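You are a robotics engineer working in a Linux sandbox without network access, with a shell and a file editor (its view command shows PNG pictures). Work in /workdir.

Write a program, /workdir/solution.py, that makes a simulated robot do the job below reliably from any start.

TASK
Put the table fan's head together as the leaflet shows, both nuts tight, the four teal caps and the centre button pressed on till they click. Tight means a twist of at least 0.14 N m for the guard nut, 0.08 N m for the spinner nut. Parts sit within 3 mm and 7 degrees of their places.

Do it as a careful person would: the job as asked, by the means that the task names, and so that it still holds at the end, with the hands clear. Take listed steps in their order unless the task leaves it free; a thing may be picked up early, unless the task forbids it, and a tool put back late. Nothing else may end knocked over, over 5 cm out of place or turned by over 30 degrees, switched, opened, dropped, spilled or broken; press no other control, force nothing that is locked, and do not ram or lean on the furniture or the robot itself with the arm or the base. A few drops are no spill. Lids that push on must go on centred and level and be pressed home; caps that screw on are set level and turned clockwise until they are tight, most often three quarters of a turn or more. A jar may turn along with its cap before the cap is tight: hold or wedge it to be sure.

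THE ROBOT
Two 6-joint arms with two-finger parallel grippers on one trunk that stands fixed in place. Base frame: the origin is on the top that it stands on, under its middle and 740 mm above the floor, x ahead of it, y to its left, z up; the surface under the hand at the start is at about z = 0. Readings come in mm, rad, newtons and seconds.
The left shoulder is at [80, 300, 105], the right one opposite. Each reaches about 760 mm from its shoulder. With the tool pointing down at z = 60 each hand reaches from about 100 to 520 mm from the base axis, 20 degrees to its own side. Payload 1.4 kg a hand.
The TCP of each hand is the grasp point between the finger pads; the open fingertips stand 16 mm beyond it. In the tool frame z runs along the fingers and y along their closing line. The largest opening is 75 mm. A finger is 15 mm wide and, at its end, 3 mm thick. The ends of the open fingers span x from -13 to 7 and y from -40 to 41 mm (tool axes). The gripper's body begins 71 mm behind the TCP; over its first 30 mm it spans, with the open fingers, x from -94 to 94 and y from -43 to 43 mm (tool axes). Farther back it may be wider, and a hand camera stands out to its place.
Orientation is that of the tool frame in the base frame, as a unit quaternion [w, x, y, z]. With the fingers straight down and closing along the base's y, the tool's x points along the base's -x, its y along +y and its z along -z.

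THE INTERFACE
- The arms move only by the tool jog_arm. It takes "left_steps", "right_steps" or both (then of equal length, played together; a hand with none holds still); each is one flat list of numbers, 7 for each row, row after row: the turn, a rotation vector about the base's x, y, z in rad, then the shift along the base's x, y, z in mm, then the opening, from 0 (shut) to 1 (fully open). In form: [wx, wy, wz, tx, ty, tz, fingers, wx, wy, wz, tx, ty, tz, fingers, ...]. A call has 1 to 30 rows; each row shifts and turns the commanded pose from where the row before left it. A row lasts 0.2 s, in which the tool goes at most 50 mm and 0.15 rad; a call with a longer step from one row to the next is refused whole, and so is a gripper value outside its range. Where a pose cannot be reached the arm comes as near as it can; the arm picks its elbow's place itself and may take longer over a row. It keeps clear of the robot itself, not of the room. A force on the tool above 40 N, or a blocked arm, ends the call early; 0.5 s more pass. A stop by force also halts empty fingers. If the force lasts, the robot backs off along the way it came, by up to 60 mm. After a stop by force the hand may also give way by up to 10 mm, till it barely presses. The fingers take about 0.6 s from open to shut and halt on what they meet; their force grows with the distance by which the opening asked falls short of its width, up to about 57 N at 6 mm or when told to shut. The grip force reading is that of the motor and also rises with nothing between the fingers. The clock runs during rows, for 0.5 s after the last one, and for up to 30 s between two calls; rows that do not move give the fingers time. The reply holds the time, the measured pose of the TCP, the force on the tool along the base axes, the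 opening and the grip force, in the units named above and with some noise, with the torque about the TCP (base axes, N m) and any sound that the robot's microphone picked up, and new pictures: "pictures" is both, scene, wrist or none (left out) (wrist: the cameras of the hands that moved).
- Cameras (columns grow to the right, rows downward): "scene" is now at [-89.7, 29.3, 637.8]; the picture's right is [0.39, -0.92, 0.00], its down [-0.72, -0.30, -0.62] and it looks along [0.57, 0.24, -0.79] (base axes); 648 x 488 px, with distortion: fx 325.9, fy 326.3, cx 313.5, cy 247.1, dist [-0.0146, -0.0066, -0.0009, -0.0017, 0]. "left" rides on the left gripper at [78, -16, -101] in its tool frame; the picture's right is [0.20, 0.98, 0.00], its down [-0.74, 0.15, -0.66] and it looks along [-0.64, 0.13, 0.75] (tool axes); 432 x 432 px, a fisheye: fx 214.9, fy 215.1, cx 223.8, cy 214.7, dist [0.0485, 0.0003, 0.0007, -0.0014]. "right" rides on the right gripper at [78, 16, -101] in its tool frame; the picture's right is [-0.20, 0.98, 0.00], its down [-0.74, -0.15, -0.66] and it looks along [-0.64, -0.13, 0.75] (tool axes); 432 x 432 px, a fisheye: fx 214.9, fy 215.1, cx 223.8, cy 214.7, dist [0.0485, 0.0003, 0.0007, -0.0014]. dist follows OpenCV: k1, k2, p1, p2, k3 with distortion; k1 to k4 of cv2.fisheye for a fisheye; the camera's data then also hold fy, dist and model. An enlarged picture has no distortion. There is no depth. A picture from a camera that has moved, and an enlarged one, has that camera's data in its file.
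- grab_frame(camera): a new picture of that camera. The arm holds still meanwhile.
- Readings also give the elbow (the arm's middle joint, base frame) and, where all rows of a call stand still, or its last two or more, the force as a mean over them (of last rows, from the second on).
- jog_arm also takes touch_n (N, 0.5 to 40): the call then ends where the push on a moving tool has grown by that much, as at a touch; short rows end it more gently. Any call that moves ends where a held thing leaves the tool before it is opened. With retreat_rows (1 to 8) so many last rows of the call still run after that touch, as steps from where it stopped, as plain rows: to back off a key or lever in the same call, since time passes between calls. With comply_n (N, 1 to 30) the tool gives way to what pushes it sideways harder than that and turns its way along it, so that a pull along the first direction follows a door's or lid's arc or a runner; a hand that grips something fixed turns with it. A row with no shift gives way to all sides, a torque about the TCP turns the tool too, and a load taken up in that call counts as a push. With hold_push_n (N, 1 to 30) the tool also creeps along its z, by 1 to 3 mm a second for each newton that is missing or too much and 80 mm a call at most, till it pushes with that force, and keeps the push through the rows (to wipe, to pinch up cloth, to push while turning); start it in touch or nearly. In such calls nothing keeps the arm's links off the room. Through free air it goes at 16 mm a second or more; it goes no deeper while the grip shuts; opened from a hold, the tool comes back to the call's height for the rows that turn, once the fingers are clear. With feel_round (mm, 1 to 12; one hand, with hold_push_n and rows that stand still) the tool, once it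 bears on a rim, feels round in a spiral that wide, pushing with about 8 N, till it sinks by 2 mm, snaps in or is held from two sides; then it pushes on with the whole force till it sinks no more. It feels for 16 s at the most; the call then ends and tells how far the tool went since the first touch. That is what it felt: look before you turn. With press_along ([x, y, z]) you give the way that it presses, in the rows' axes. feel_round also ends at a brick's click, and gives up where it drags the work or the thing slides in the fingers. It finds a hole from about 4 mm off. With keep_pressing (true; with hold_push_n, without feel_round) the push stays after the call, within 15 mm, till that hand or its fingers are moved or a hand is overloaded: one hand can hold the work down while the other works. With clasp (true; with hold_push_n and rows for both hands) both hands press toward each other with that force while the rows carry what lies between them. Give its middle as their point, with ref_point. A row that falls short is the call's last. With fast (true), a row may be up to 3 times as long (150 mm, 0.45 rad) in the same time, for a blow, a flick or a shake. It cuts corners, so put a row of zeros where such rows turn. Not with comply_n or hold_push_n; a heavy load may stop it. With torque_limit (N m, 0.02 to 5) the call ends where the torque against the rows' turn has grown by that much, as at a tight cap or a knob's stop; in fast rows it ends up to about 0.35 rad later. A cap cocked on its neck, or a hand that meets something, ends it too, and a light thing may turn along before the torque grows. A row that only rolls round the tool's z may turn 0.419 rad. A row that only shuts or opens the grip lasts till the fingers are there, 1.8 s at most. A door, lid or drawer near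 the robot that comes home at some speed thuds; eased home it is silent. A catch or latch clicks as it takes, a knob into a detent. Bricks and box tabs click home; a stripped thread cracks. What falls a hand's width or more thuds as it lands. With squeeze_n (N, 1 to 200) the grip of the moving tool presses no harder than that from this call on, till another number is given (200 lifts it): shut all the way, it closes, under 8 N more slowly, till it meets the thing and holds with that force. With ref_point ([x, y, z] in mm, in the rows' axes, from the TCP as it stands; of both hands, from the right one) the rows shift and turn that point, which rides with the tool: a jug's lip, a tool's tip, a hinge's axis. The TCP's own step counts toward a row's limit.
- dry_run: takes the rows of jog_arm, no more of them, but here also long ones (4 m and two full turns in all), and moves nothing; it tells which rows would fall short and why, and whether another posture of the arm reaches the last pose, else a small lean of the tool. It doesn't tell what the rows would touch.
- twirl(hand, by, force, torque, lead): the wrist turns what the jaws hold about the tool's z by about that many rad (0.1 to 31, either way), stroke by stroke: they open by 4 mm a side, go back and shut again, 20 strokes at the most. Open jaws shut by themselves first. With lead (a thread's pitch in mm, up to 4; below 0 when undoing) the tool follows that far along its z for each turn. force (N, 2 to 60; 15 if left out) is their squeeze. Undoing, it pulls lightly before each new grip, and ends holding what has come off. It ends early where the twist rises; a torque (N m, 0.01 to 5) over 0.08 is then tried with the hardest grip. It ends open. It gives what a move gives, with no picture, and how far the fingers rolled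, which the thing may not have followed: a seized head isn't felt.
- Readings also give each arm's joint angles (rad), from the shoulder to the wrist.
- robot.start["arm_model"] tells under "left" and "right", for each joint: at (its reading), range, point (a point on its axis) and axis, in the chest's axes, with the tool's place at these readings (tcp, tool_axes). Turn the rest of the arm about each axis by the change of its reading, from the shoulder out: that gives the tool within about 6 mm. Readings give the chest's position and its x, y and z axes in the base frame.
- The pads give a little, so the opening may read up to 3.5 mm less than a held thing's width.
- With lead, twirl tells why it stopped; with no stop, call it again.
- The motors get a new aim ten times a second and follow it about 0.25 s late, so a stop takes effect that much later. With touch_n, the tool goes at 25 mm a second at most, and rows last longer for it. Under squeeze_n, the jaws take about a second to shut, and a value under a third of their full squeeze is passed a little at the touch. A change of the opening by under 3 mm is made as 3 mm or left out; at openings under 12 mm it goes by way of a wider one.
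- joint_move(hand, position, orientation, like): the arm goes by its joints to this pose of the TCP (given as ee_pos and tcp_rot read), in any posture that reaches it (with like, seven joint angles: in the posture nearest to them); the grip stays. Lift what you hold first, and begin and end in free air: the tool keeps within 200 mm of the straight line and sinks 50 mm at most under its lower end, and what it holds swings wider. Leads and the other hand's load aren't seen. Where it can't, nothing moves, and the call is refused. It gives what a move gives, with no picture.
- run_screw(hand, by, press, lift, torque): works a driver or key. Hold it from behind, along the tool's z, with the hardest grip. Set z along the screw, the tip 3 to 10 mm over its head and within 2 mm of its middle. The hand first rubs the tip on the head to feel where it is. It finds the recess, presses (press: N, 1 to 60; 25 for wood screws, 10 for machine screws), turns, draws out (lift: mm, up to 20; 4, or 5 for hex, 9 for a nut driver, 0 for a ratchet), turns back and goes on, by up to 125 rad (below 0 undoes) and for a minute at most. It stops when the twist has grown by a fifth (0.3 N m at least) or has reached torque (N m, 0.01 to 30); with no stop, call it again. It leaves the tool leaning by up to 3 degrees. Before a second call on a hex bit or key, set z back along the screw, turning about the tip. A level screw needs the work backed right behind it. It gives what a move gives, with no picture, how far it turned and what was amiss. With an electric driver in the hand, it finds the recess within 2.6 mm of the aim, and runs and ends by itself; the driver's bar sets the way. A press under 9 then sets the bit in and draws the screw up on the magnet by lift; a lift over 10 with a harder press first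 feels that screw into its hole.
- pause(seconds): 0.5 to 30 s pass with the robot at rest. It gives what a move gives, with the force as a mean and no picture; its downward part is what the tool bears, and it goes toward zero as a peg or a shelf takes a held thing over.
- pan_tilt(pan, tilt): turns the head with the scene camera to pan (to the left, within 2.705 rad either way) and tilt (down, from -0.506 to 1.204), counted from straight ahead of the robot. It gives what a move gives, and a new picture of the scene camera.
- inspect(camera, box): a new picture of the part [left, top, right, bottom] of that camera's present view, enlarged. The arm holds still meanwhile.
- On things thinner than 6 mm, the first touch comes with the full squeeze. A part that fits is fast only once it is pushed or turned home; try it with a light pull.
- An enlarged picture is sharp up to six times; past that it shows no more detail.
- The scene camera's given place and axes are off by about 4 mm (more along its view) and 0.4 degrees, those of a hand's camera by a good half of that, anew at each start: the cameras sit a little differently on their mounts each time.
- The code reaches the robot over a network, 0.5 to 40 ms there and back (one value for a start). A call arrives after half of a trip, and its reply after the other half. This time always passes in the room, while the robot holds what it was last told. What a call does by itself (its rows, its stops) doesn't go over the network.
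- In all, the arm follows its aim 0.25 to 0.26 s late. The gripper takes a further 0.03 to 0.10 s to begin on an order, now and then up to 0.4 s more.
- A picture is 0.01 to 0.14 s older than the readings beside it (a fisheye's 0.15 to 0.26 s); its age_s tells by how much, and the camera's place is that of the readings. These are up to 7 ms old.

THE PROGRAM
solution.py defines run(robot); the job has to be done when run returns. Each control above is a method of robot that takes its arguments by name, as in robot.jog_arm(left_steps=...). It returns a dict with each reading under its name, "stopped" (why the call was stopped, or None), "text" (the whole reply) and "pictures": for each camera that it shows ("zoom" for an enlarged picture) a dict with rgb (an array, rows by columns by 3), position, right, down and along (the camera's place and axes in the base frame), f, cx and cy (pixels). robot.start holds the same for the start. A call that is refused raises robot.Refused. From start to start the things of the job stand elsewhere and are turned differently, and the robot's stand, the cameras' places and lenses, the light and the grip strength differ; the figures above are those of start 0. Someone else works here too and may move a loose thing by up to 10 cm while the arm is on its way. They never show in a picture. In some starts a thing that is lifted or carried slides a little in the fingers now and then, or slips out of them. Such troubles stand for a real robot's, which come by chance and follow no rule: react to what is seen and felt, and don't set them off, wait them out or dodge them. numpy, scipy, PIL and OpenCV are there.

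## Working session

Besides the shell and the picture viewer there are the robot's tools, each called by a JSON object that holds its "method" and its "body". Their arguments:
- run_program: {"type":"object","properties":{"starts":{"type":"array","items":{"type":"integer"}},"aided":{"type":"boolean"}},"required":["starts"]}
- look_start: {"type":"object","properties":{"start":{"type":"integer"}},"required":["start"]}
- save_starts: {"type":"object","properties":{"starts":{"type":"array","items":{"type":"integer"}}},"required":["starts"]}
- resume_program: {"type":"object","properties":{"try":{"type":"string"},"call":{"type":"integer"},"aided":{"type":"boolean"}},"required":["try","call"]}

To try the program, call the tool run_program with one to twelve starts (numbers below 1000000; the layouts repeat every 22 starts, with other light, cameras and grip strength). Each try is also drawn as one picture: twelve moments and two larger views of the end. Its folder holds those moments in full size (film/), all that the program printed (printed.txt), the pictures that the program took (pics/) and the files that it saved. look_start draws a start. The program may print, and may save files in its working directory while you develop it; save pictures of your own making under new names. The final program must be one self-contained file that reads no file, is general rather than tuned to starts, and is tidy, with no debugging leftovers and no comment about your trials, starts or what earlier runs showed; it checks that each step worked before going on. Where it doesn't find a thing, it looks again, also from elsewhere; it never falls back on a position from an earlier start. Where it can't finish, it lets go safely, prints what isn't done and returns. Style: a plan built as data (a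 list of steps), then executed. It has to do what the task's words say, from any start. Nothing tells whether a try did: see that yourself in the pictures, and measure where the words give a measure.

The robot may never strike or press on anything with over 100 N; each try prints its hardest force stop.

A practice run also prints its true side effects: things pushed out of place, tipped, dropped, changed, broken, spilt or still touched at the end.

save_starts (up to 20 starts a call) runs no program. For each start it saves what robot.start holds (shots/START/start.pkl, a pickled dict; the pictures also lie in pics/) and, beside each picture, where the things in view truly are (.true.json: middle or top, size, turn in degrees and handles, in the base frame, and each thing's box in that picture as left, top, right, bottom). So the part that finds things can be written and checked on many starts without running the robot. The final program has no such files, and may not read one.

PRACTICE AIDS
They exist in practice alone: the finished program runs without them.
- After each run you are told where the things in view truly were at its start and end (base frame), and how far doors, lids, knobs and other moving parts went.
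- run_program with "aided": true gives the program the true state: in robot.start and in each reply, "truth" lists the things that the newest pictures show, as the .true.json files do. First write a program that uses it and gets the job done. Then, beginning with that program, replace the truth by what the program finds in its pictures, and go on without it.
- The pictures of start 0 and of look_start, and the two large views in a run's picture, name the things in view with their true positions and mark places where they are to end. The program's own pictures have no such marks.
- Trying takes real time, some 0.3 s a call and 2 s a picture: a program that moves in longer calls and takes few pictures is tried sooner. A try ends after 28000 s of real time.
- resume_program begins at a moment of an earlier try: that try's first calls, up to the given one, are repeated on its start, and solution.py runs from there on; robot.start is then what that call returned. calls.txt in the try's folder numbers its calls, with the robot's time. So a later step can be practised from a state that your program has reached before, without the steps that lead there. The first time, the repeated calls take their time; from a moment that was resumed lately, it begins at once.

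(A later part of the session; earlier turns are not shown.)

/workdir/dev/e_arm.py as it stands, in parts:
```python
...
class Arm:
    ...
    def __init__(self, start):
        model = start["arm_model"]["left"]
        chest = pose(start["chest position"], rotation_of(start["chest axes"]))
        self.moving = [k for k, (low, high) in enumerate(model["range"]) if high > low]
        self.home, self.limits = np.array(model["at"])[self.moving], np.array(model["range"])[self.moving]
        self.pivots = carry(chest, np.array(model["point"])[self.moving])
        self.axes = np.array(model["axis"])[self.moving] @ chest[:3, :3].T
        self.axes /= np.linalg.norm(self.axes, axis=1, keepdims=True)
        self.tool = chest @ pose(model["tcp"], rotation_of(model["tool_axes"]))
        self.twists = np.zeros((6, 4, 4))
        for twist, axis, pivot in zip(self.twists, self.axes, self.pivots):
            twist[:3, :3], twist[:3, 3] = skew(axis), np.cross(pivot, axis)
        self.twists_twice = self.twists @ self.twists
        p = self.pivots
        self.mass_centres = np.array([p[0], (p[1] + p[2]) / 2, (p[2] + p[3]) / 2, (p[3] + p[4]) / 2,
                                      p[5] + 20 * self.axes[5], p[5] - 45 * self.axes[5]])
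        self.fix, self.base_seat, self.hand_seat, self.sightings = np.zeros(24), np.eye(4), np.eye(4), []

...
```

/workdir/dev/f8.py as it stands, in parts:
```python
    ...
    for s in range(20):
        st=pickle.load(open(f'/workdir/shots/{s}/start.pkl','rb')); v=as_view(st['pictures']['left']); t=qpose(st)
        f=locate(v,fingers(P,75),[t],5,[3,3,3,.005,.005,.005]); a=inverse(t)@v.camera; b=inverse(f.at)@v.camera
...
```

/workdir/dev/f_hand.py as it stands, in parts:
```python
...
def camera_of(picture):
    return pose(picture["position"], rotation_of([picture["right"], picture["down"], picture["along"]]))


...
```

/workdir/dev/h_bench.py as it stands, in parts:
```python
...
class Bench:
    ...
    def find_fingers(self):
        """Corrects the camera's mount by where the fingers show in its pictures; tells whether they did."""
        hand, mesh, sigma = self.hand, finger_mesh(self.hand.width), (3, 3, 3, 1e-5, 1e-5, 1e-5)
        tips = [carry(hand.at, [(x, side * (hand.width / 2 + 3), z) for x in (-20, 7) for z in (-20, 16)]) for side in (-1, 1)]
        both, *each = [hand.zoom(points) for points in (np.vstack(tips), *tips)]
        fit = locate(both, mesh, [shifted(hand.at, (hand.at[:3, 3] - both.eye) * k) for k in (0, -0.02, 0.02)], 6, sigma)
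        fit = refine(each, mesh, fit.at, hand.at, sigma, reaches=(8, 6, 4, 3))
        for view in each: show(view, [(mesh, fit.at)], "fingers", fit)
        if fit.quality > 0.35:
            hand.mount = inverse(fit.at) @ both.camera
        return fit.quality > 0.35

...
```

```bash
cd /workdir/runs; for r in 019 020 021 024 025 028 029; do echo "=========== $r"; sed -n '/^import atexit/,$p' ${r}_start0/solution.py | tail -n +2; done
```

```text
=========== 019
=========== 020
=========== 021
=========== 024
def insert(b, seat, entry, push=3.0):
    h = b.hand; part = b.held
    a = b.bring(seat); home = b.line_up(seat, a, entry + 5)
    checkpoint(b, part.kind.name.split()[0] + '_hover')
    tool = lambda rise: home @ pose(rise * UP) @ inverse(b.in_hand)
    h.bear([tool(entry - 2)] * 2, [0, push], 3); h.rest(); state(b, 'entry'); print(' rise', (h.at @ b.in_hand)[2, 3] - home[2, 3]); b.line_up(seat, a, 0, tries=0)
    reached = (h.at @ b.in_hand)[2, 3] - home[2, 3]
    h.ease(); state(b, 'eased')
    if entry > 15:
        h.bear([tool(r) for r in np.linspace(entry - 5, -2, 4)] + [tool(-2)], [0] * 4 + [1.5], 5); h.rest(); state(b, 'down'); b.line_up(seat, a, 0, tries=0); h.ease()
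    return a
def look(b, part, seat):
    fit, v = b.sight(part, 3, HELD); say(part.kind.name, f'{fit.quality:.2f}', gap(fit.at, b.seen_seat(seat, v)) * K6)
    part.at = seat.host.at @ upright(seat.local[:3, 3], yaw_of(inverse(seat.host.at) @ fit.at))
def run(robot):
    b = restore(robot, '021', 'tight'); h = b.hand; robot = b.robot; arm = b.arm
    P = {p.kind.name: p for p in b.parts}; H = P['housing']; G = P['rear guard']; N = P['guard nut']
    h.set_fingers(0, squeeze_n=30); t0 = h.at; az, ln = stance_of(t0); c = carry(t0, TIP)
    h.follow([gripping(c, az - k * 4 * DEG, ln) for k in range(1, 6)]); h.jog([np.zeros(6)] * 3); state(b, 'tight'); h.glide(gripping(c, az - 16 * DEG, ln)); h.set_fingers(53); h.glide(shifted(h.at, 22 * UP))
    N.at = H.at @ upright(65 * UP, 0)
    for name, z, entry in (('spacer', 77, 38), ('propeller', 87, 28)):
        seat = Seat(H, z * UP, entry + 8); part = P[name]
        b.take(part, seat); insert(b, seat, entry); b.release(); look(b, part, seat); checkpoint(b, name); spent()
    seat = Seat(H, 107 * UP, 16); part = P['spinner nut']
    b.take(part, seat); insert(b, seat, 8); checkpoint(b, 'spinner_on'); spent()
=========== 025
def run(robot):
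    b = restore(robot, '024', 'spinner_on'); h = b.hand; robot = b.robot; arm = b.arm
    P = {p.kind.name: p for p in b.parts}; H = P['housing']; G = P['rear guard']; N = P['spinner nut']
    seat = Seat(H, 107 * UP, 16); az0 = arm.bearing(H.place); z = 6.3; S = 56 * DEG; lean = 30 * DEG
    arc = lambda point, a, e: [gripping(point, t, lean) for t in np.linspace(a, e, 1 + math.ceil(abs(e - a) / 0.135))[1:]]
    point = carry(h.at, TIP); poses = arc(point, stance_of(h.at)[0], az0 - S)
    h.bear([h.at] + poses, [2.5] * (1 + len(poses)), 20); h.ease(); state(b, 'first'); b.held = None
    for k in range(26):
        point = seat.at[:3, 3] + (z + 4) * UP
        h.opening = 37; h.jog([np.zeros(6)] + h.rows(h.chain(arc(point, stance_of(h.at)[0], az0 + S)), 30))
        if k % 3 == 0:
            N.at = upright(seat.at[:3, 3] + z * UP, 0)
            fit, v = b.sight(N, 4, (2, 2, 2, .01, .01, .3), turns=np.arange(4) * 9 * DEG); N.at = fit.at
            g = gap(fit.at, b.seen_seat(seat, v)); print('nut', f'{fit.quality:.2f}', g * K6, z); z = max(g[2], 0)
            checkpoint(b, f'stroke{k}')
        miss = carry(h.at, TIP) - point
        h.opening = 0; h.jog([np.zeros(6)] + h.rows(h.chain(arc(point, az0 + S, az0 - S)), 30) + [np.zeros(6)] * 2, squeeze_n=15, torque_limit=0.15)
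        print(k, miss, end=''); state(b, 'turned'); z = max(0, z - 0.31)
        if h.stopped: break
    point = seat.at[:3, 3] + 4 * UP
    h.opening = 37; h.jog([np.zeros(6)] + h.rows(h.chain(arc(point, stance_of(h.at)[0], az0 + S)), 30)); h.settle(gripping(point, az0 + S, lean), 1.5, 1.5, 2)
    fit, v = b.sight(N, 4, (2, 2, 2, .01, .01, .3), turns=np.arange(4) * 9 * DEG); N.at = fit.at; print('nut', f'{fit.quality:.2f}', gap(fit.at, b.seen_seat(seat, v)) * K6)
    checkpoint(b, 'tight')
    h.set_fingers(0, squeeze_n=200); t0 = h.at; az = stance_of(t0)[0]; q = h.here(); c = carry(t0, TIP)
    for k in range(1, 16):
        q2 = arm.solve(gripping(c, az - k * 4 * DEG, stance_of(t0)[1]), q); h.jog(h.rows([q, q2], 5) + [np.zeros(6)] * 2); q = q2
        print(k * 4, f'{(stance_of(h.at)[0] - az) / DEG:.1f}', h.moment, h.width, h.stopped)
        if h.stopped: break
=========== 028
def insert(b, seat, entry, push=3.0):
    h = b.hand; part = b.held
    a = b.bring(seat); home = b.line_up(seat, a, entry + 5)
    checkpoint(b, part.kind.name.split()[0] + '_hover')
    tool = lambda rise: home @ pose(rise * UP) @ inverse(b.in_hand)
    h.trim(); h.follow([tool(entry - 2)] * 2, 4, [0, push]); state(b, 'entry'); print(' rise', (h.at @ b.in_hand)[2, 3] - home[2, 3]); b.line_up(seat, a, 0, tries=0)
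    return a, home
def look(b, part, seat):
    fit, v = b.sight(part, 3, HELD); say(part.kind.name, f'{fit.quality:.2f}', gap(fit.at, b.seen_seat(seat, v)) * K6)
    part.at = seat.host.at @ upright(seat.local[:3, 3], yaw_of(inverse(seat.host.at) @ fit.at))
def run(robot):
    b = restore(robot, '025', 'tight'); h = b.hand; robot = b.robot; arm = b.arm
    P = {p.kind.name: p for p in b.parts}; H = P['housing']; G = P['rear guard']; N = P['spinner nut']; F = P['front guard']
    b.rise(22); N.at = H.at @ upright(107 * UP, 0)
    seat = Seat(G, 34 * UP, 24, 90 * DEG)
    try: b.take(F, seat)
    except Trouble:
        F.at = [p for p in true_parts(robot.grab_frame(camera='left')['truth']) if p.kind is FRONT_GUARD][0].at; b.take(F, seat)
    a, home = insert(b, seat, 14, 2)
    h.follow([home @ pose(-1 * UP) @ inverse(b.in_hand)] * 2, 4, [0, 1.5]); state(b, 'down'); b.line_up(seat, a, 0, tries=0)
    h.follow([home @ inverse(b.in_hand)]); b.release(); look(b, F, seat); checkpoint(b, 'front')
    cap = [p for p in b.parts if p.kind is CAP][0]
    seat = Seat(G, max(PIN_PLACES, key=lambda at: -carry(G.at, at)[0] + carry(G.at, at)[1]) + 37 * UP, 20)
    b.take(cap, seat); a, home = insert(b, seat, 11); checkpoint(b, 'cap_on')
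    tool = h.at
    for push in (5, 8, 11, 14, 17, 20, 24):
        h.follow([tool], 6, [push], after=3); state(b, f'push{push}')
        if len(h.reply['text'].split('\n')) > 21: break
    b.line_up(seat, a, 0, tries=0)
    h.follow([h.at], 10); b.release(); look(b, cap, seat); checkpoint(b, 'cap')
=========== 029
def insert(b, seat, entry, push=3.0):
    h = b.hand; part = b.held
    a = b.bring(seat); home = b.line_up(seat, a, entry + 5)
    checkpoint(b, part.kind.name.split()[0] + '_hover')
    tool = lambda rise: home @ pose(rise * UP) @ inverse(b.in_hand)
    h.trim(); h.follow([tool(entry - 2)] * 2, 4, [0, push]); state(b, 'entry'); print(' rise', (h.at @ b.in_hand)[2, 3] - home[2, 3]); b.line_up(seat, a, 0, tries=0)
    return a, home
def look(b, part, seat):
    fit, v = b.sight(part, 3, HELD); say(part.kind.name, f'{fit.quality:.2f}', gap(fit.at, b.seen_seat(seat, v)) * K6)
    part.at = seat.host.at @ upright(seat.local[:3, 3], yaw_of(inverse(seat.host.at) @ fit.at))
def run(robot):
    b = restore(robot, '028', 'front'); h = b.hand; robot = b.robot; arm = b.arm
    P = {p.kind.name: p for p in b.parts}; H = P['housing']; G = P['rear guard']; N = P['spinner nut']; F = P['front guard']
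    G.at = G.at @ upright((0, 0, 0), -1.7 * DEG); F.at = G.at @ upright(34 * UP, 0)
    cap = [p for p in b.parts if p.kind is CAP][0]
    seat = Seat(G, max(PIN_PLACES, key=lambda at: -carry(G.at, at)[0] + carry(G.at, at)[1]) + 37 * UP, 20)
    b.take(cap, seat); a, home = insert(b, seat, 11); checkpoint(b, 'cap_on')
    tool = h.at
    for push in (5, 8, 11, 14, 17, 20, 24):
        h.follow([tool], 6, [push], after=3); state(b, f'push{push}')
        if len(h.reply['text'].split('\n')) > 21: break
    b.line_up(seat, a, 0, tries=0)
    h.follow([h.at], 10); b.release(); look(b, cap, seat); checkpoint(b, 'cap')
```

View /workdir/start0/pics/000_scene.png

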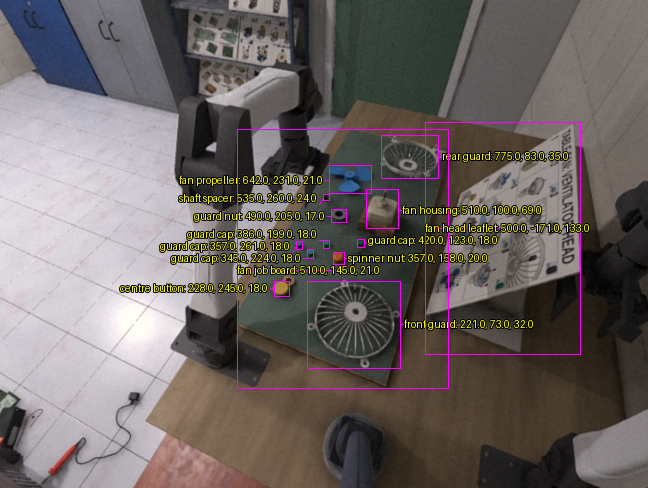

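```bash
cd /workdir/runs; for r in 017 018 019 020 021; do echo "=========== $r"; sed -n '/^def run/,$p' ${r}_start0/solution.py; done | cut -c1-260; cat 021_start0/printed.txt | cut -c1-200 | head -60
```

```text
=========== 017
def run(robot):
    b = restore(robot, '014', 'rear_done'); h = b.hand; robot = b.robot; arm = b.arm
    print(arm.limits.T)
    log = []
    for point, swing, lean in (((600, 330, BOARD), 0, 35), ((500, 290, BOARD), 35, 30)):
        point = np.array(point, float); point[1] = min(point[1], 300)
        tool = gripping(point + 8 * UP, arm.bearing(point) + swing * DEG, lean * DEG)
        h.opening = 10; b.travel(tool); h.set_fingers(0); h.settle(tool); h.glide(shifted(tool, -9 * UP), 2); h.rest(); state(b, 'touch')
        q0 = h.here(); qc = q0.copy(); r0 = h.read
        _, axes, pivots = arm.links(q0); tip = carry(h.read, TIP)
        J = np.cross(axes, (tip - pivots) / 1000)
        K = np.array([120, 120, 120, 30, 30, 30.])
        for F in [(0, 0, -4), (0, 0, -8), (0, 0, -12), (0, 0, -16), (0, 0, -20), (0, 3, -20), (0, -3, -20), (3, 0, -20), (-3, 0, -20), (0, 0, -20), (0, 0, -10), (0, 0, 0)]:
            q = q0 + J @ np.array(F) / K
            h.jog(h.rows([qc, q], 5.0) + [np.zeros(6)] * 4); qc = q
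            _, a2, p2 = arm.links(h.joints); Fm = np.array(h.reply['left_mean force'])
            tau = np.cross(a2, (h.read[:3, 3] - p2) / 1000) @ Fm + a2 @ h.moment
            print(F, 'moved', carry(h.read, TIP) - tip, turn_of(h.read[:3, :3] @ r0[:3, :3].T) / DEG, 'F', Fm, 'dq', np.rint((qc - h.joints) * 1000).astype(int), 'tau', -tau, h.stopped or '')
            log.append((qc - h.joints, -tau))
            if h.stopped: break
        h.glide(shifted(h.at, 30 * UP))
    dq, tau = map(np.array, zip(*log))
    for k in range(6): print(k, np.polyfit(dq[:, k], tau[:, k], 1))
=========== 018
def run(robot):
    b = restore(robot, '014', 'rear_done'); h = b.hand; robot = b.robot; arm = b.arm
    P = {p.kind.name: p for p in b.parts}; H = P['housing']; G = P['rear guard']; N = P['guard nut']
    seat = Seat(H, 65 * UP, 58)
    b.take(N, seat)
    tool = seat.at @ inverse(b.in_hand); a = arm.bearing(H.place) - stance_of(tool)[0] + 45 * DEG
    b.travel(seat.at @ upright(58 * UP, a) @ inverse(b.in_hand))
    home = b.line_up(seat, a, 58, 3.0); h.glide(shifted(h.at, -38 * UP), 8); home = b.line_up(seat, a, 17)
    checkpoint(b, 'nut_hover')
    down = home @ pose(12 * UP) @ inverse(b.in_hand)
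    h.bear([down, down], [0, 4], 3); h.rest(); state(b, 'down'); b.line_up(seat, a, 0, tries=0)
    h.ease(); state(b, 'eased')
    checkpoint(b, 'nut_down')
    axis = N.place.copy()
    for k in range(4):
        t0 = h.at
        h.bear([about(t0, axis, -j * 5 * DEG) for j in range(6)], [4] * 6, 10); h.rest(); state(b, 'turned'); b.line_up(seat, a, 0, tries=0); h.ease()
    checkpoint(b, 'nut_turned')
=========== 019
def run(robot):
    b = restore(robot, '014', 'rear_done'); h = b.hand; robot = b.robot; arm = b.arm
    P = {p.kind.name: p for p in b.parts}; H = P['housing']; G = P['rear guard']; N = P['guard nut']
    G.at = H.at @ upright(62 * UP, yaw_of(inverse(H.at) @ G.at)); seat = Seat(H, 65 * UP, 58)
    b.take(N, seat)
    tool = seat.at @ inverse(b.in_hand); a = arm.bearing(H.place) - stance_of(tool)[0] + 45 * DEG
    b.travel(seat.at @ upright(58 * UP, a) @ inverse(b.in_hand))
    home = b.line_up(seat, a, 58, 3.0); h.glide(shifted(h.at, -38 * UP), 8); home = b.line_up(seat, a, 17)
    checkpoint(b, 'nut_hover')
    down = home @ pose(12 * UP) @ inverse(b.in_hand)
    h.bear([down, down], [0, 4], 3); h.rest(); state(b, 'down'); b.line_up(seat, a, 0, tries=0)
    h.ease(); state(b, 'eased')
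    checkpoint(b, 'nut_down')
    axis = N.place.copy()
    for k in range(4):
        t0 = h.at
        h.bear([about(t0, axis, -j * 5 * DEG) for j in range(6)], [4] * 6, 10); h.rest(); state(b, 'turned'); b.line_up(seat, a, 0, tries=0); h.ease()
    checkpoint(b, 'nut_turned')
=========== 020
def run(robot):
    b = restore(robot, '019', 'nut_turned'); h = b.hand; robot = b.robot; arm = b.arm
    P = {p.kind.name: p for p in b.parts}; H = P['housing']; G = P['rear guard']; N = P['guard nut']
    seat = Seat(H, 65 * UP, 58); az0 = arm.bearing(H.place); z = 82
    for k in range(11):
        h.set_fingers(50); b.held = None
        point = np.r_[H.place[:2], z + 4.5]; az = stance_of(h.at)[0]
        h.follow([gripping(point, a, 30 * DEG) for a in np.linspace(az, az0 + 58 * DEG, 13)], 30); h.settle(gripping(point, az0 + 58 * DEG, 30 * DEG), 1.5, 1.5, 2)
        N.at = upright(np.r_[H.place[:2], z], 0)
        fit, v = b.sight(N, 3, (2, 2, 2, .01, .01, .3), turns=np.arange(4) * 9 * DEG); N.at = fit.at
        print('nut', f'{fit.quality:.2f}', gap(fit.at, b.seen_seat(seat, v)) * K6)
        checkpoint(b, f'stroke{k}')
        h.set_fingers(0, squeeze_n=12); state(b, 'grip')
        path = h.chain([gripping(point, a, 30 * DEG) for a in np.linspace(az0 + 58 * DEG, az0 - 58 * DEG, 24)[1:]])
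        h.jog(h.rows(path, 20) + [np.zeros(6)] * 3, torque_limit=0.2); state(b, 'turned'); z = max(76, z - 0.64)
        if h.stopped: print(h.reply['text'][:200]); break
=========== 021
def run(robot):
    b = restore(robot, '020', 'stroke10'); h = b.hand; robot = b.robot; arm = b.arm
    P = {p.kind.name: p for p in b.parts}; H = P['housing']; G = P['rear guard']; N = P['guard nut']
    seat = Seat(H, 65 * UP, 58); az0 = arm.bearing(H.place); z = 78
    def ready():
        h.set_fingers(50)
        point = np.r_[H.place[:2], z + 4.5]; az = stance_of(h.at)[0]
        h.follow([gripping(point, a, 30 * DEG) for a in np.linspace(az, az0 + 58 * DEG, 13)], 30); h.settle(gripping(point, az0 + 58 * DEG, 30 * DEG), 1.5, 1.5, 2)
        N.at = upright(np.r_[H.place[:2], z], 0)
        fit, v = b.sight(N, 3, (2, 2, 2, .01, .01, .3), turns=np.arange(4) * 9 * DEG); N.at = fit.at
        print('nut', f'{fit.quality:.2f}', gap(fit.at, seat.at)[:3], yaw_of(fit.at) / DEG % 36)
        return point
    for k in range(11):
        point = ready()
        checkpoint(b, f'stroke{k}')
        h.set_fingers(0, squeeze_n=12)
        path = h.chain([gripping(point, a, 30 * DEG) for a in np.linspace(az0 + 58 * DEG, az0 - 58 * DEG, 24)[1:]])
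        h.jog(h.rows(path, 20) + [np.zeros(6)] * 3, torque_limit=0.2); state(b, 'turned'); z = max(76, z - 0.32)
        if h.stopped: print(h.reply['text'][:200]); break
    h.rest(); state(b, 'rest')
    point = ready(); checkpoint(b, 'tight')
    h.set_fingers(0, squeeze_n=200); t0 = h.at; az = stance_of(t0)[0]; q = h.here(); c = carry(t0, TIP)
    for k in range(1, 16):
        q2 = arm.solve(gripping(c, az - k * 2 * DEG, stance_of(t0)[1]), q); h.jog(h.rows([q, q2], 5) + [np.zeros(6)] * 4); q = q2
        print(k * 2, f'{(stance_of(h.at)[0] - az) / DEG:.1f}', h.moment, h.width, h.stopped, h.reply.get('sound'), [l for l in h.reply['text'].split('\n') if 'sound' in l or 'hear' in l])
resume [-0.20 0.10 0.30]
nut 0.45 [0.25 2.64 2.95] 29.30998442691622
checkpoint stroke0 409
turned t442 tip [509.72 100.60 83.29] az-81.7 lean29.2 w38.9 g12.8 F [-1.50 -0.70 0.00] M [0.04 -0.18 0.05]  
nut 0.47 [0.01 1.75 2.39] 19.680297422070964
checkpoint stroke1 415
turned t458 tip [509.93 100.00 80.99] az-81.8 lean29.3 w39.2 g12.0 F [-1.10 0.80 0.30] M [0.02 -0.18 0.04]  
nut 0.47 [0.86 3.28 2.03] 12.34345680802354
checkpoint stroke2 424
turned t475 tip [509.70 100.91 79.95] az-81.9 lean28.9 w39.2 g14.3 F [-0.90 0.10 0.20] M [0.00 0.02 -0.01]  
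nut 0.49 [0.66 3.62 1.79] 4.833642996567423
checkpoint stroke3 433
turned t494 tip [509.57 101.59 79.80] az-81.6 lean29.2 w38.9 g10.2 F [-2.80 -0.20 -0.40] M [0.09 -0.16 -0.01]  
nut 0.49 [0.35 2.92 1.62] 34.7762052501482
checkpoint stroke4 443
turned t513 tip [509.85 100.83 78.38] az-81.9 lean28.6 w38.4 g14.4 F [0.00 -0.40 -1.10] M [0.14 -0.15 0.04]  
nut 0.48 [0.56 3.25 1.23] 28.39677484318815
checkpoint stroke5 453
turned t532 tip [510.48 100.47 78.26] az-81.8 lean29.1 w38.1 g12.6 F [-1.00 0.80 0.60] M [0.04 -0.16 0.01]  
nut 0.52 [-0.17 2.27 0.86] 18.538698429271896
checkpoint stroke6 462
turned t550 tip [510.26 99.66 78.96] az-81.9 lean29.2 w38.6 g13.9 F [-0.40 0.00 0.10] M [-0.06 -0.25 0.05]  
nut 0.50 [-0.35 1.63 0.78] 8.632121145288556
checkpoint stroke7 470
turned t567 tip [510.06 100.09 79.13] az-82.0 lean29.5 w38.9 g13.7 F [-1.90 0.30 0.60] M [-0.01 -0.23 0.00]  
nut 0.52 [0.30 2.67 0.26] 0.22147826331665288
checkpoint stroke8 485
turned t590 tip [509.13 101.04 82.76] az-30.9 lean29.7 w39.2 g12.2 F [0.90 -0.90 0.50] M [0.13 -0.05 0.03] stopped in row 14 (left hand): the torque grew by the amount asked; the commanded pose is now
t: 589.8
left_ee_pos: [509.2, 101.0, 99.1]
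left_tcp_rot: [0.248, 0.266, 0.93, -0.06]
left_force: [0.9, -0.9, 0.5]
left_moment: [0.13, -0.05, 0.03]
left_gripper_width: 39.2
left_gripper_force: 12.2
lef
rest t591 tip [509.14 101.00 82.70] az-31.1 lean29.8 w39.2 g12.7 F [0.00 1.50 0.20] M [-0.01 0.01 0.02] stopped in row 14 (left hand): the torque grew by the amount asked; the commanded pose is now th
nut 0.63 [-0.06 1.62 -0.04] 6.656846136472773
checkpoint tight 495
2 -1.6 [0.34 0.22 0.13] 38.1 None None []
4 -3.0 [0.24 0.16 0.20] 38.1 None None []
6 -5.1 [0.22 0.13 0.19] 38.1 None None []
8 -7.4 [0.42 0.23 0.31] 38.1 None None []
10 -8.7 [0.25 0.02 0.27] 38.1 None None []
12 -10.6 [0.18 0.01 0.30] 38.1 None None []
14 -12.0 [0.26 0.02 0.37] 38.1 None None []
16 -14.1 [0.22 0.14 0.34] 38.1 None None []
18 -15.9 [0.19 -0.04 0.44] 38.1 None None []
20 -17.8 [0.20 0.06 0.39] 38.1 None None []
22 -19.4 [0.17 -0.02 0.44] 38.1 None None []
24 -21.1 [0.49 -0.05 0.65] 38.1 None None []
26 -23.0 [0.27 0.09 0.55] 38.1 None None []
28 -24.9 [0.25 -0.07 0.60] 38.1 None None []
30 -26.3 [0.14 -0.11 0.64] 38.1 None None []
```

```bash
cd /workdir; cat > dev/lay.py <<'E'
import json,glob,cv2,numpy as np,math
R={'rear guard':99,'front guard':99,'fan propeller':66,'guard nut':20,'spinner nut':13,'shaft spacer':7.5,'guard cap':7.5,'centre button':17,'fan housing':45}
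C={'rear guard':(200,200,200),'front guard':(255,255,255),'fan propeller':(255,120,0),'guard nut':(150,150,150),'spinner nut':(0,100,255),'shaft spacer':(0,0,0),'guard cap':(200,200,0),'centre button':(0,220,255),'fan housing':(180,220,220)}
ims=[]
for s in range(20):
    T={}
    for f in glob.glob(f'shots/{s}/pics/*.true.json'):
        for t in json.load(open(f))['things']: T[(t['name'],round(t['centre'][0]),round(t['centre'][1]))]=t
    k=0.55; im=np.full((int(420*k),int(840*k),3),40,np.uint8); P=lambda x,y:(int((x-80)*k),int((360-y)*k))
    cv2.rectangle(im,P(120,312),P(900,-22),(60,100,60),-1); cv2.circle(im,P(510,100),int(81*k),(0,0,255),1)
    for t in T.values():
        if t['name'] in R:
            x,y=t['centre'][:2]; r=R[t['name']]
            if r==99:
                cv2.circle(im,P(x,y),int(81*k),C[t['name']],1)
                for j in range(4):
                    a=math.radians(t['yaw']+45+90*j); cv2.circle(im,P(x+91*math.cos(a),y+91*math.sin(a)),4,C[t['name']],1)
            elif r==66:
                cv2.circle(im,P(x,y),int(66*k),C[t['name']],1); cv2.circle(im,P(x,y),8,C[t['name']],-1)
            else: cv2.circle(im,P(x,y),max(3,int(r*k)),C[t['name']],-1)
    cv2.putText(im,str(s),(2,14),0,0.5,(0,255,255),1); ims.append(im)
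cv2.imwrite('pics/m.png',np.vstack([np.hstack(ims[i*4:i*4+4]) for i in range(5)]))
E
python dev/lay.py; python -c "
import json;t=json.load(open('/workdir/shots/0/pics/000_scene.true.json'));print(t.keys());[print(x) for x in t['things']]" | cut -c1-420
```

```text
dict_keys(['time_s', 'things'])
{'name': 'rear guard', 'centre': [775.0, 83.0, 35.0], 'size': [164.0, 164.0, 48.0], 'yaw': -180.0, 'tilt': 0, 'foot_top_z': [11.0, 59.0], 'box': [381, 135, 438, 178]}
{'name': 'shaft spacer', 'centre': [535.0, 260.0, 24.0], 'size': [15.0, 15.0, 10.0], 'yaw': -180.0, 'tilt': 0, 'foot_top_z': [19.0, 29.0], 'box': [323, 194, 329, 200]}
{'name': 'fan propeller', 'centre': [642.0, 231.0, 21.0], 'size': [126.0, 125.0, 20.0], 'yaw': 180.0, 'tilt': 0, 'foot_top_z': [11.0, 31.0], 'box': [329, 165, 371, 193]}
{'name': 'front guard', 'centre': [221.0, 73.0, 32.0], 'size': [164.0, 164.0, 42.0], 'yaw': 77.0, 'tilt': 0, 'foot_top_z': [11.0, 53.0], 'box': [307, 281, 400, 368]}
{'name': 'guard nut', 'centre': [490.0, 205.0, 17.0], 'size': [40.0, 40.0, 12.0], 'yaw': 180.0, 'tilt': 0, 'foot_top_z': [11.0, 23.0], 'box': [331, 209, 346, 222]}
{'name': 'spinner nut', 'centre': [357.0, 158.0, 20.0], 'size': [26.0, 26.0, 17.0], 'yaw': -179.0, 'tilt': 0, 'foot_top_z': [11.0, 28.0], 'box': [333, 252, 344, 264]}
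{'name': 'guard cap', 'centre': [386.0, 199.0, 18.0], 'size': [15.0, 15.0, 14.0], 'yaw': -38.0, 'tilt': 0, 'foot_top_z': [11.0, 25.0], 'box': [323, 240, 329, 248]}
{'name': 'guard cap', 'centre': [357.0, 261.0, 18.0], 'size': [15.0, 15.0, 14.0], 'yaw': -67.0, 'tilt': 0, 'foot_top_z': [11.0, 25.0], 'box': [296, 241, 302, 249]}
{'name': 'guard cap', 'centre': [420.0, 123.0, 18.0], 'size': [15.0, 15.0, 14.0], 'yaw': 45.0, 'tilt': 0, 'foot_top_z': [11.0, 25.0], 'box': [357, 239, 364, 247]}
{'name': 'guard cap', 'centre': [345.0, 224.0, 18.0], 'size': [15.0, 15.0, 14.0], 'yaw': 142.0, 'tilt': 0, 'foot_top_z': [11.0, 25.0], 'box': [307, 249, 313, 258]}
{'name': 'centre button', 'centre': [228.0, 245.0, 18.0], 'size': [34.0, 34.0, 14.0], 'yaw': 93.0, 'tilt': 1, 'foot_top_z': [11.0, 26.0], 'box': [274, 281, 289, 296]}
{'name': 'fan job board', 'centre': [510.0, 145.0, 21.0], 'size': [780.0, 335.0, 41.0], 'yaw': 180.0, 'tilt': 0, 'foot_top_z': [0.0, 41.0], 'box': [237, 129, 448, 388]}
{'name': 'fan head leaflet', 'centre': [500.0, -171.0, 133.0], 'size': [420.0, 193.0, 265.0], 'yaw': 177.0, 'tilt': 0, 'foot_top_z': [0.0, 265.0], 'box': [425, 122, 580, 354]}
{'name': 'fan housing', 'centre': [510.0, 100.0, 69.0], 'size': [64.0, 64.0, 115.0], 'yaw': 180.0, 'tilt': 0, 'foot_top_z': [11.0, 126.0], 'box': [366, 189, 398, 228]}
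```

View /workdir/pics/m.png

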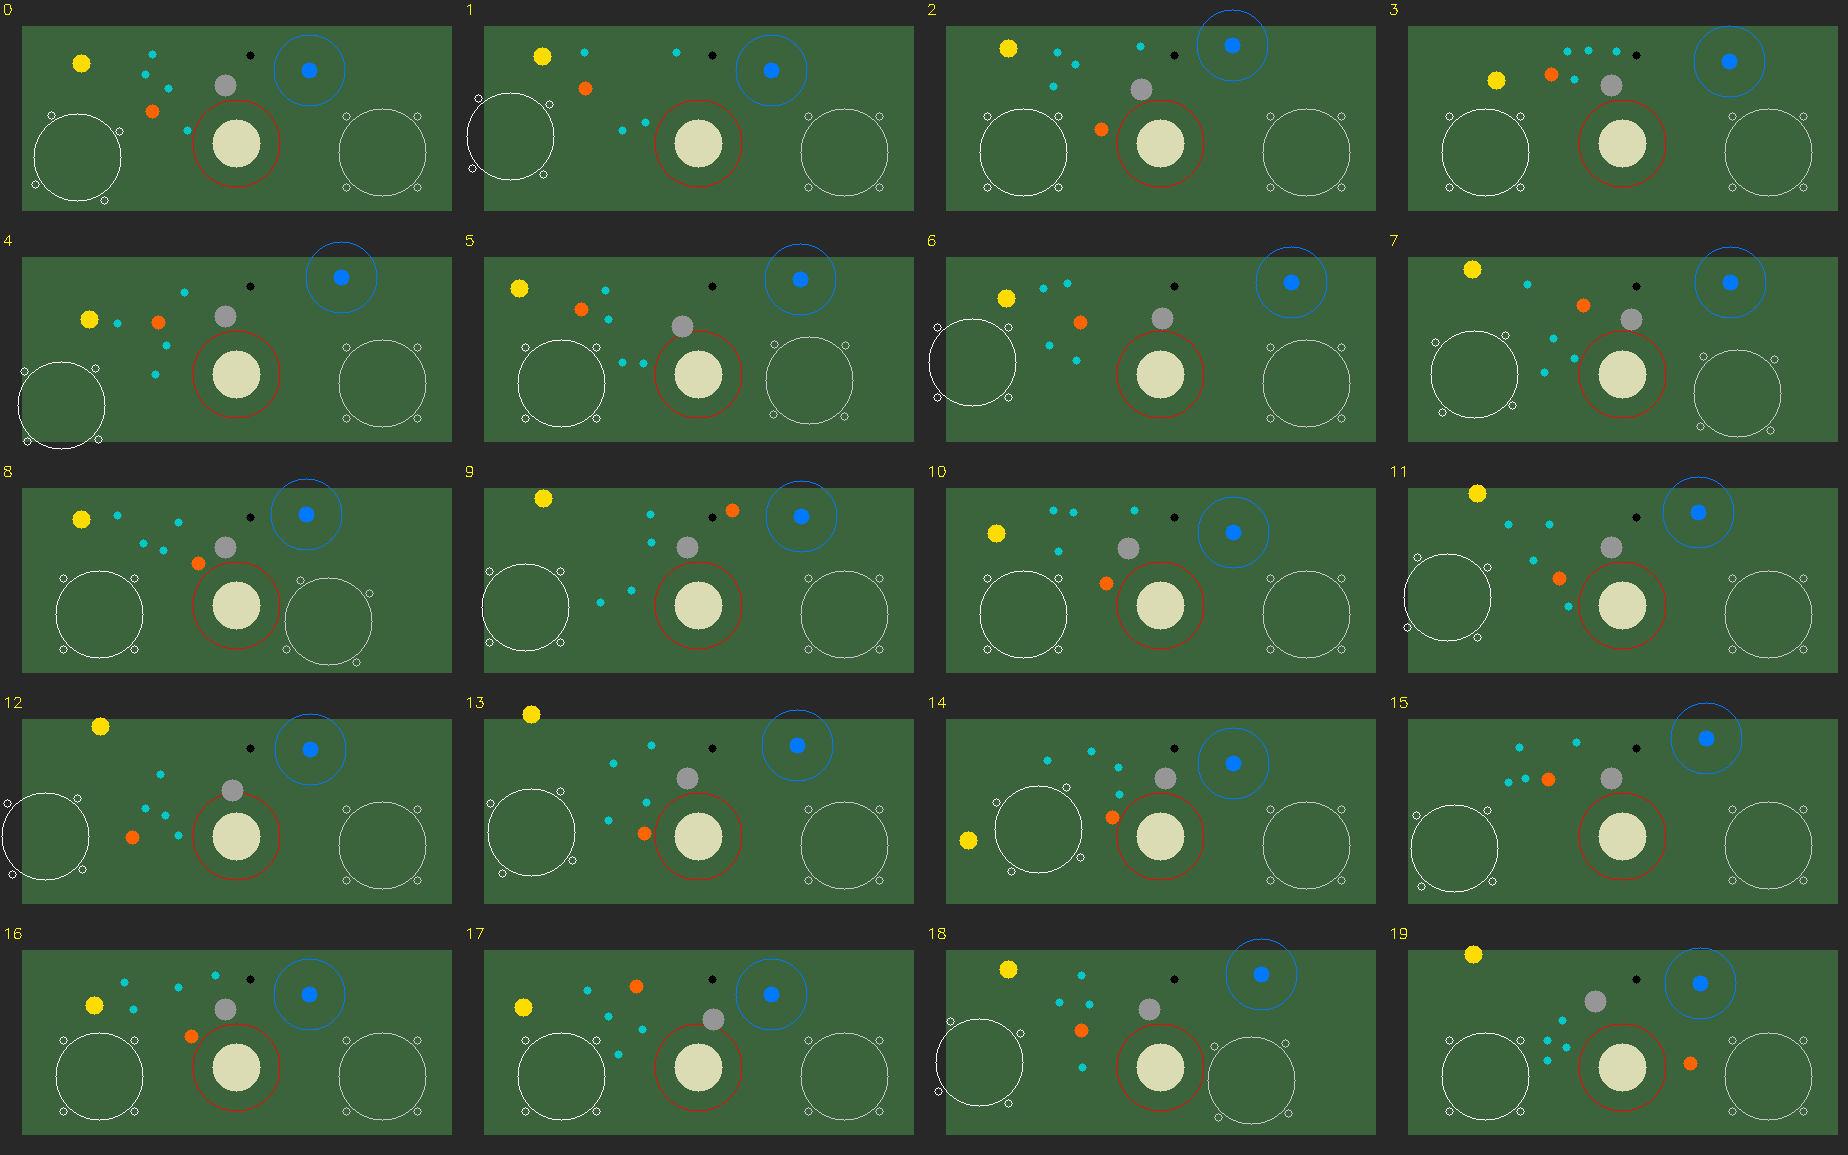

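```bash
cd /workdir; ls shots/1 shots/1/pics; python - <<'E'
import pickle,cv2,numpy as np
ims=[]
for s in range(20):
    d=pickle.load(open(f'shots/{s}/start.pkl','rb')); p=d['pictures']['scene']
    print(s,np.round(p['position']),round(p['f']),p['rgb'].shape,d.get('head pan, tilt'),np.round(d['left_ee_pos']),np.round(d['right_ee_pos']),np.round(d['chest position']))
    im=p['rgb'][...,::-1].copy(); cv2.putText(im,str(s),(5,25),0,0.9,(0,255,255),2); ims.append(cv2.resize(im,(486,366),interpolation=cv2.INTER_AREA))
cv2.imwrite('pics/m.png',np.vstack([np.hstack(ims[i*4:i*4+4]) for i in range(5)]))
E
```

```text
shots/1:
pics
start.pkl

shots/1/pics:
000_left.json
000_left.png
000_left.true.json
000_right.json
000_right.png
000_right.true.json
000_scene.json
000_scene.png
000_scene.true.json
0 [-90.  29. 638.] 326 (488, 648, 3) [0.396, 0.902] [397. 296. 126.] [ 307. -297.  126.] [  0.  -0. 105.]
1 [-487. 3334. 1232.] 318 (488, 648, 3) None [398. 297. 119.] [ 306. -298.  126.] [ -0.  -0. 105.]
2 [-85.  25. 642.] 298 (488, 648, 3) [0.323, 0.848] [399. 298. 123.] [ 306. -297.  125.] [  0.   0. 105.]
3 [-94.  21. 630.] 284 (488, 648, 3) [0.311, 1.011] [396. 297. 118.] [ 397. -299.  123.] [  0.   0. 105.]
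4 [-91. -10. 630.] 311 (488, 648, 3) [-0.14, 1.011] [398. 297. 106.] [ 397. -297.  122.] [  0.  -0. 105.]
5 [-85.  12. 637.] 333 (488, 648, 3) [0.166, 0.909] [398. 297. 116.] [ 398. -297.  122.] [ -0.  -0. 105.]
6 [-83.   4. 638.] 295 (488, 648, 3) [0.049, 0.894] [400. 297. 124.] [ 306. -298.  126.] [  0.  -0. 105.]
7 [-86.  18. 638.] 284 (488, 648, 3) [0.234, 0.897] [397. 297. 114.] [ 398. -297.  121.] [ -0.  -0. 105.]
8 [-88.   1. 633.] 297 (488, 648, 3) [0.014, 0.967] [396. 297. 115.] [ 400. -298.  122.] [  0.   0. 105.]
9 [-500. 3106. 1529.] 319 (488, 648, 3) None [397. 297. 109.] [ 398. -297.  120.] [  0.  -0. 105.]
10 [-85.   5. 636.] 293 (488, 648, 3) [0.063, 0.925] [396. 297. 111.] [ 398. -296.  119.] [ -0.  -0. 105.]
11 [-424. 3372. 1248.] 315 (488, 648, 3) None [398. 297. 108.] [ 398. -298.  121.] [  0.   0. 105.]
12 [-358. 3261. 1554.] 325 (488, 648, 3) None [398. 297. 108.] [ 398. -299.  119.] [ -0.  -0. 105.]
13 [-97.  36. 634.] 282 (488, 648, 3) [0.518, 0.958] [398. 297. 113.] [ 398. -297.  120.] [  0.  -0. 105.]
14 [-79. -12. 646.] 280 (488, 648, 3) [-0.152, 0.796] [396. 297. 118.] [ 396. -297.  123.] [  0.   0. 105.]
15 [-540. 3041. 1527.] 323 (488, 648, 3) None [397. 297. 124.] [ 399. -299.  128.] [ -0.  -0. 105.]
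16 [-84.  28. 646.] 309 (488, 648, 3) [0.351, 0.805] [395. 297. 113.] [ 398. -299.  119.] [  0.  -0. 105.]
17 [-87.  21. 637.] 286 (488, 648, 3) [0.283, 0.913] [397. 297. 114.] [ 399. -299.  121.] [ -0.   0. 105.]
18 [-90.  30. 638.] 342 (488, 648, 3) [0.403, 0.902] [398. 297. 114.] [ 397. -297.  122.] [  0.   0. 105.]
19 [-89.  30. 639.] 280 (488, 648, 3) [0.396, 0.894] [398. 297. 106.] [ 398. -297.  120.] [ -0.   0. 105.]
```

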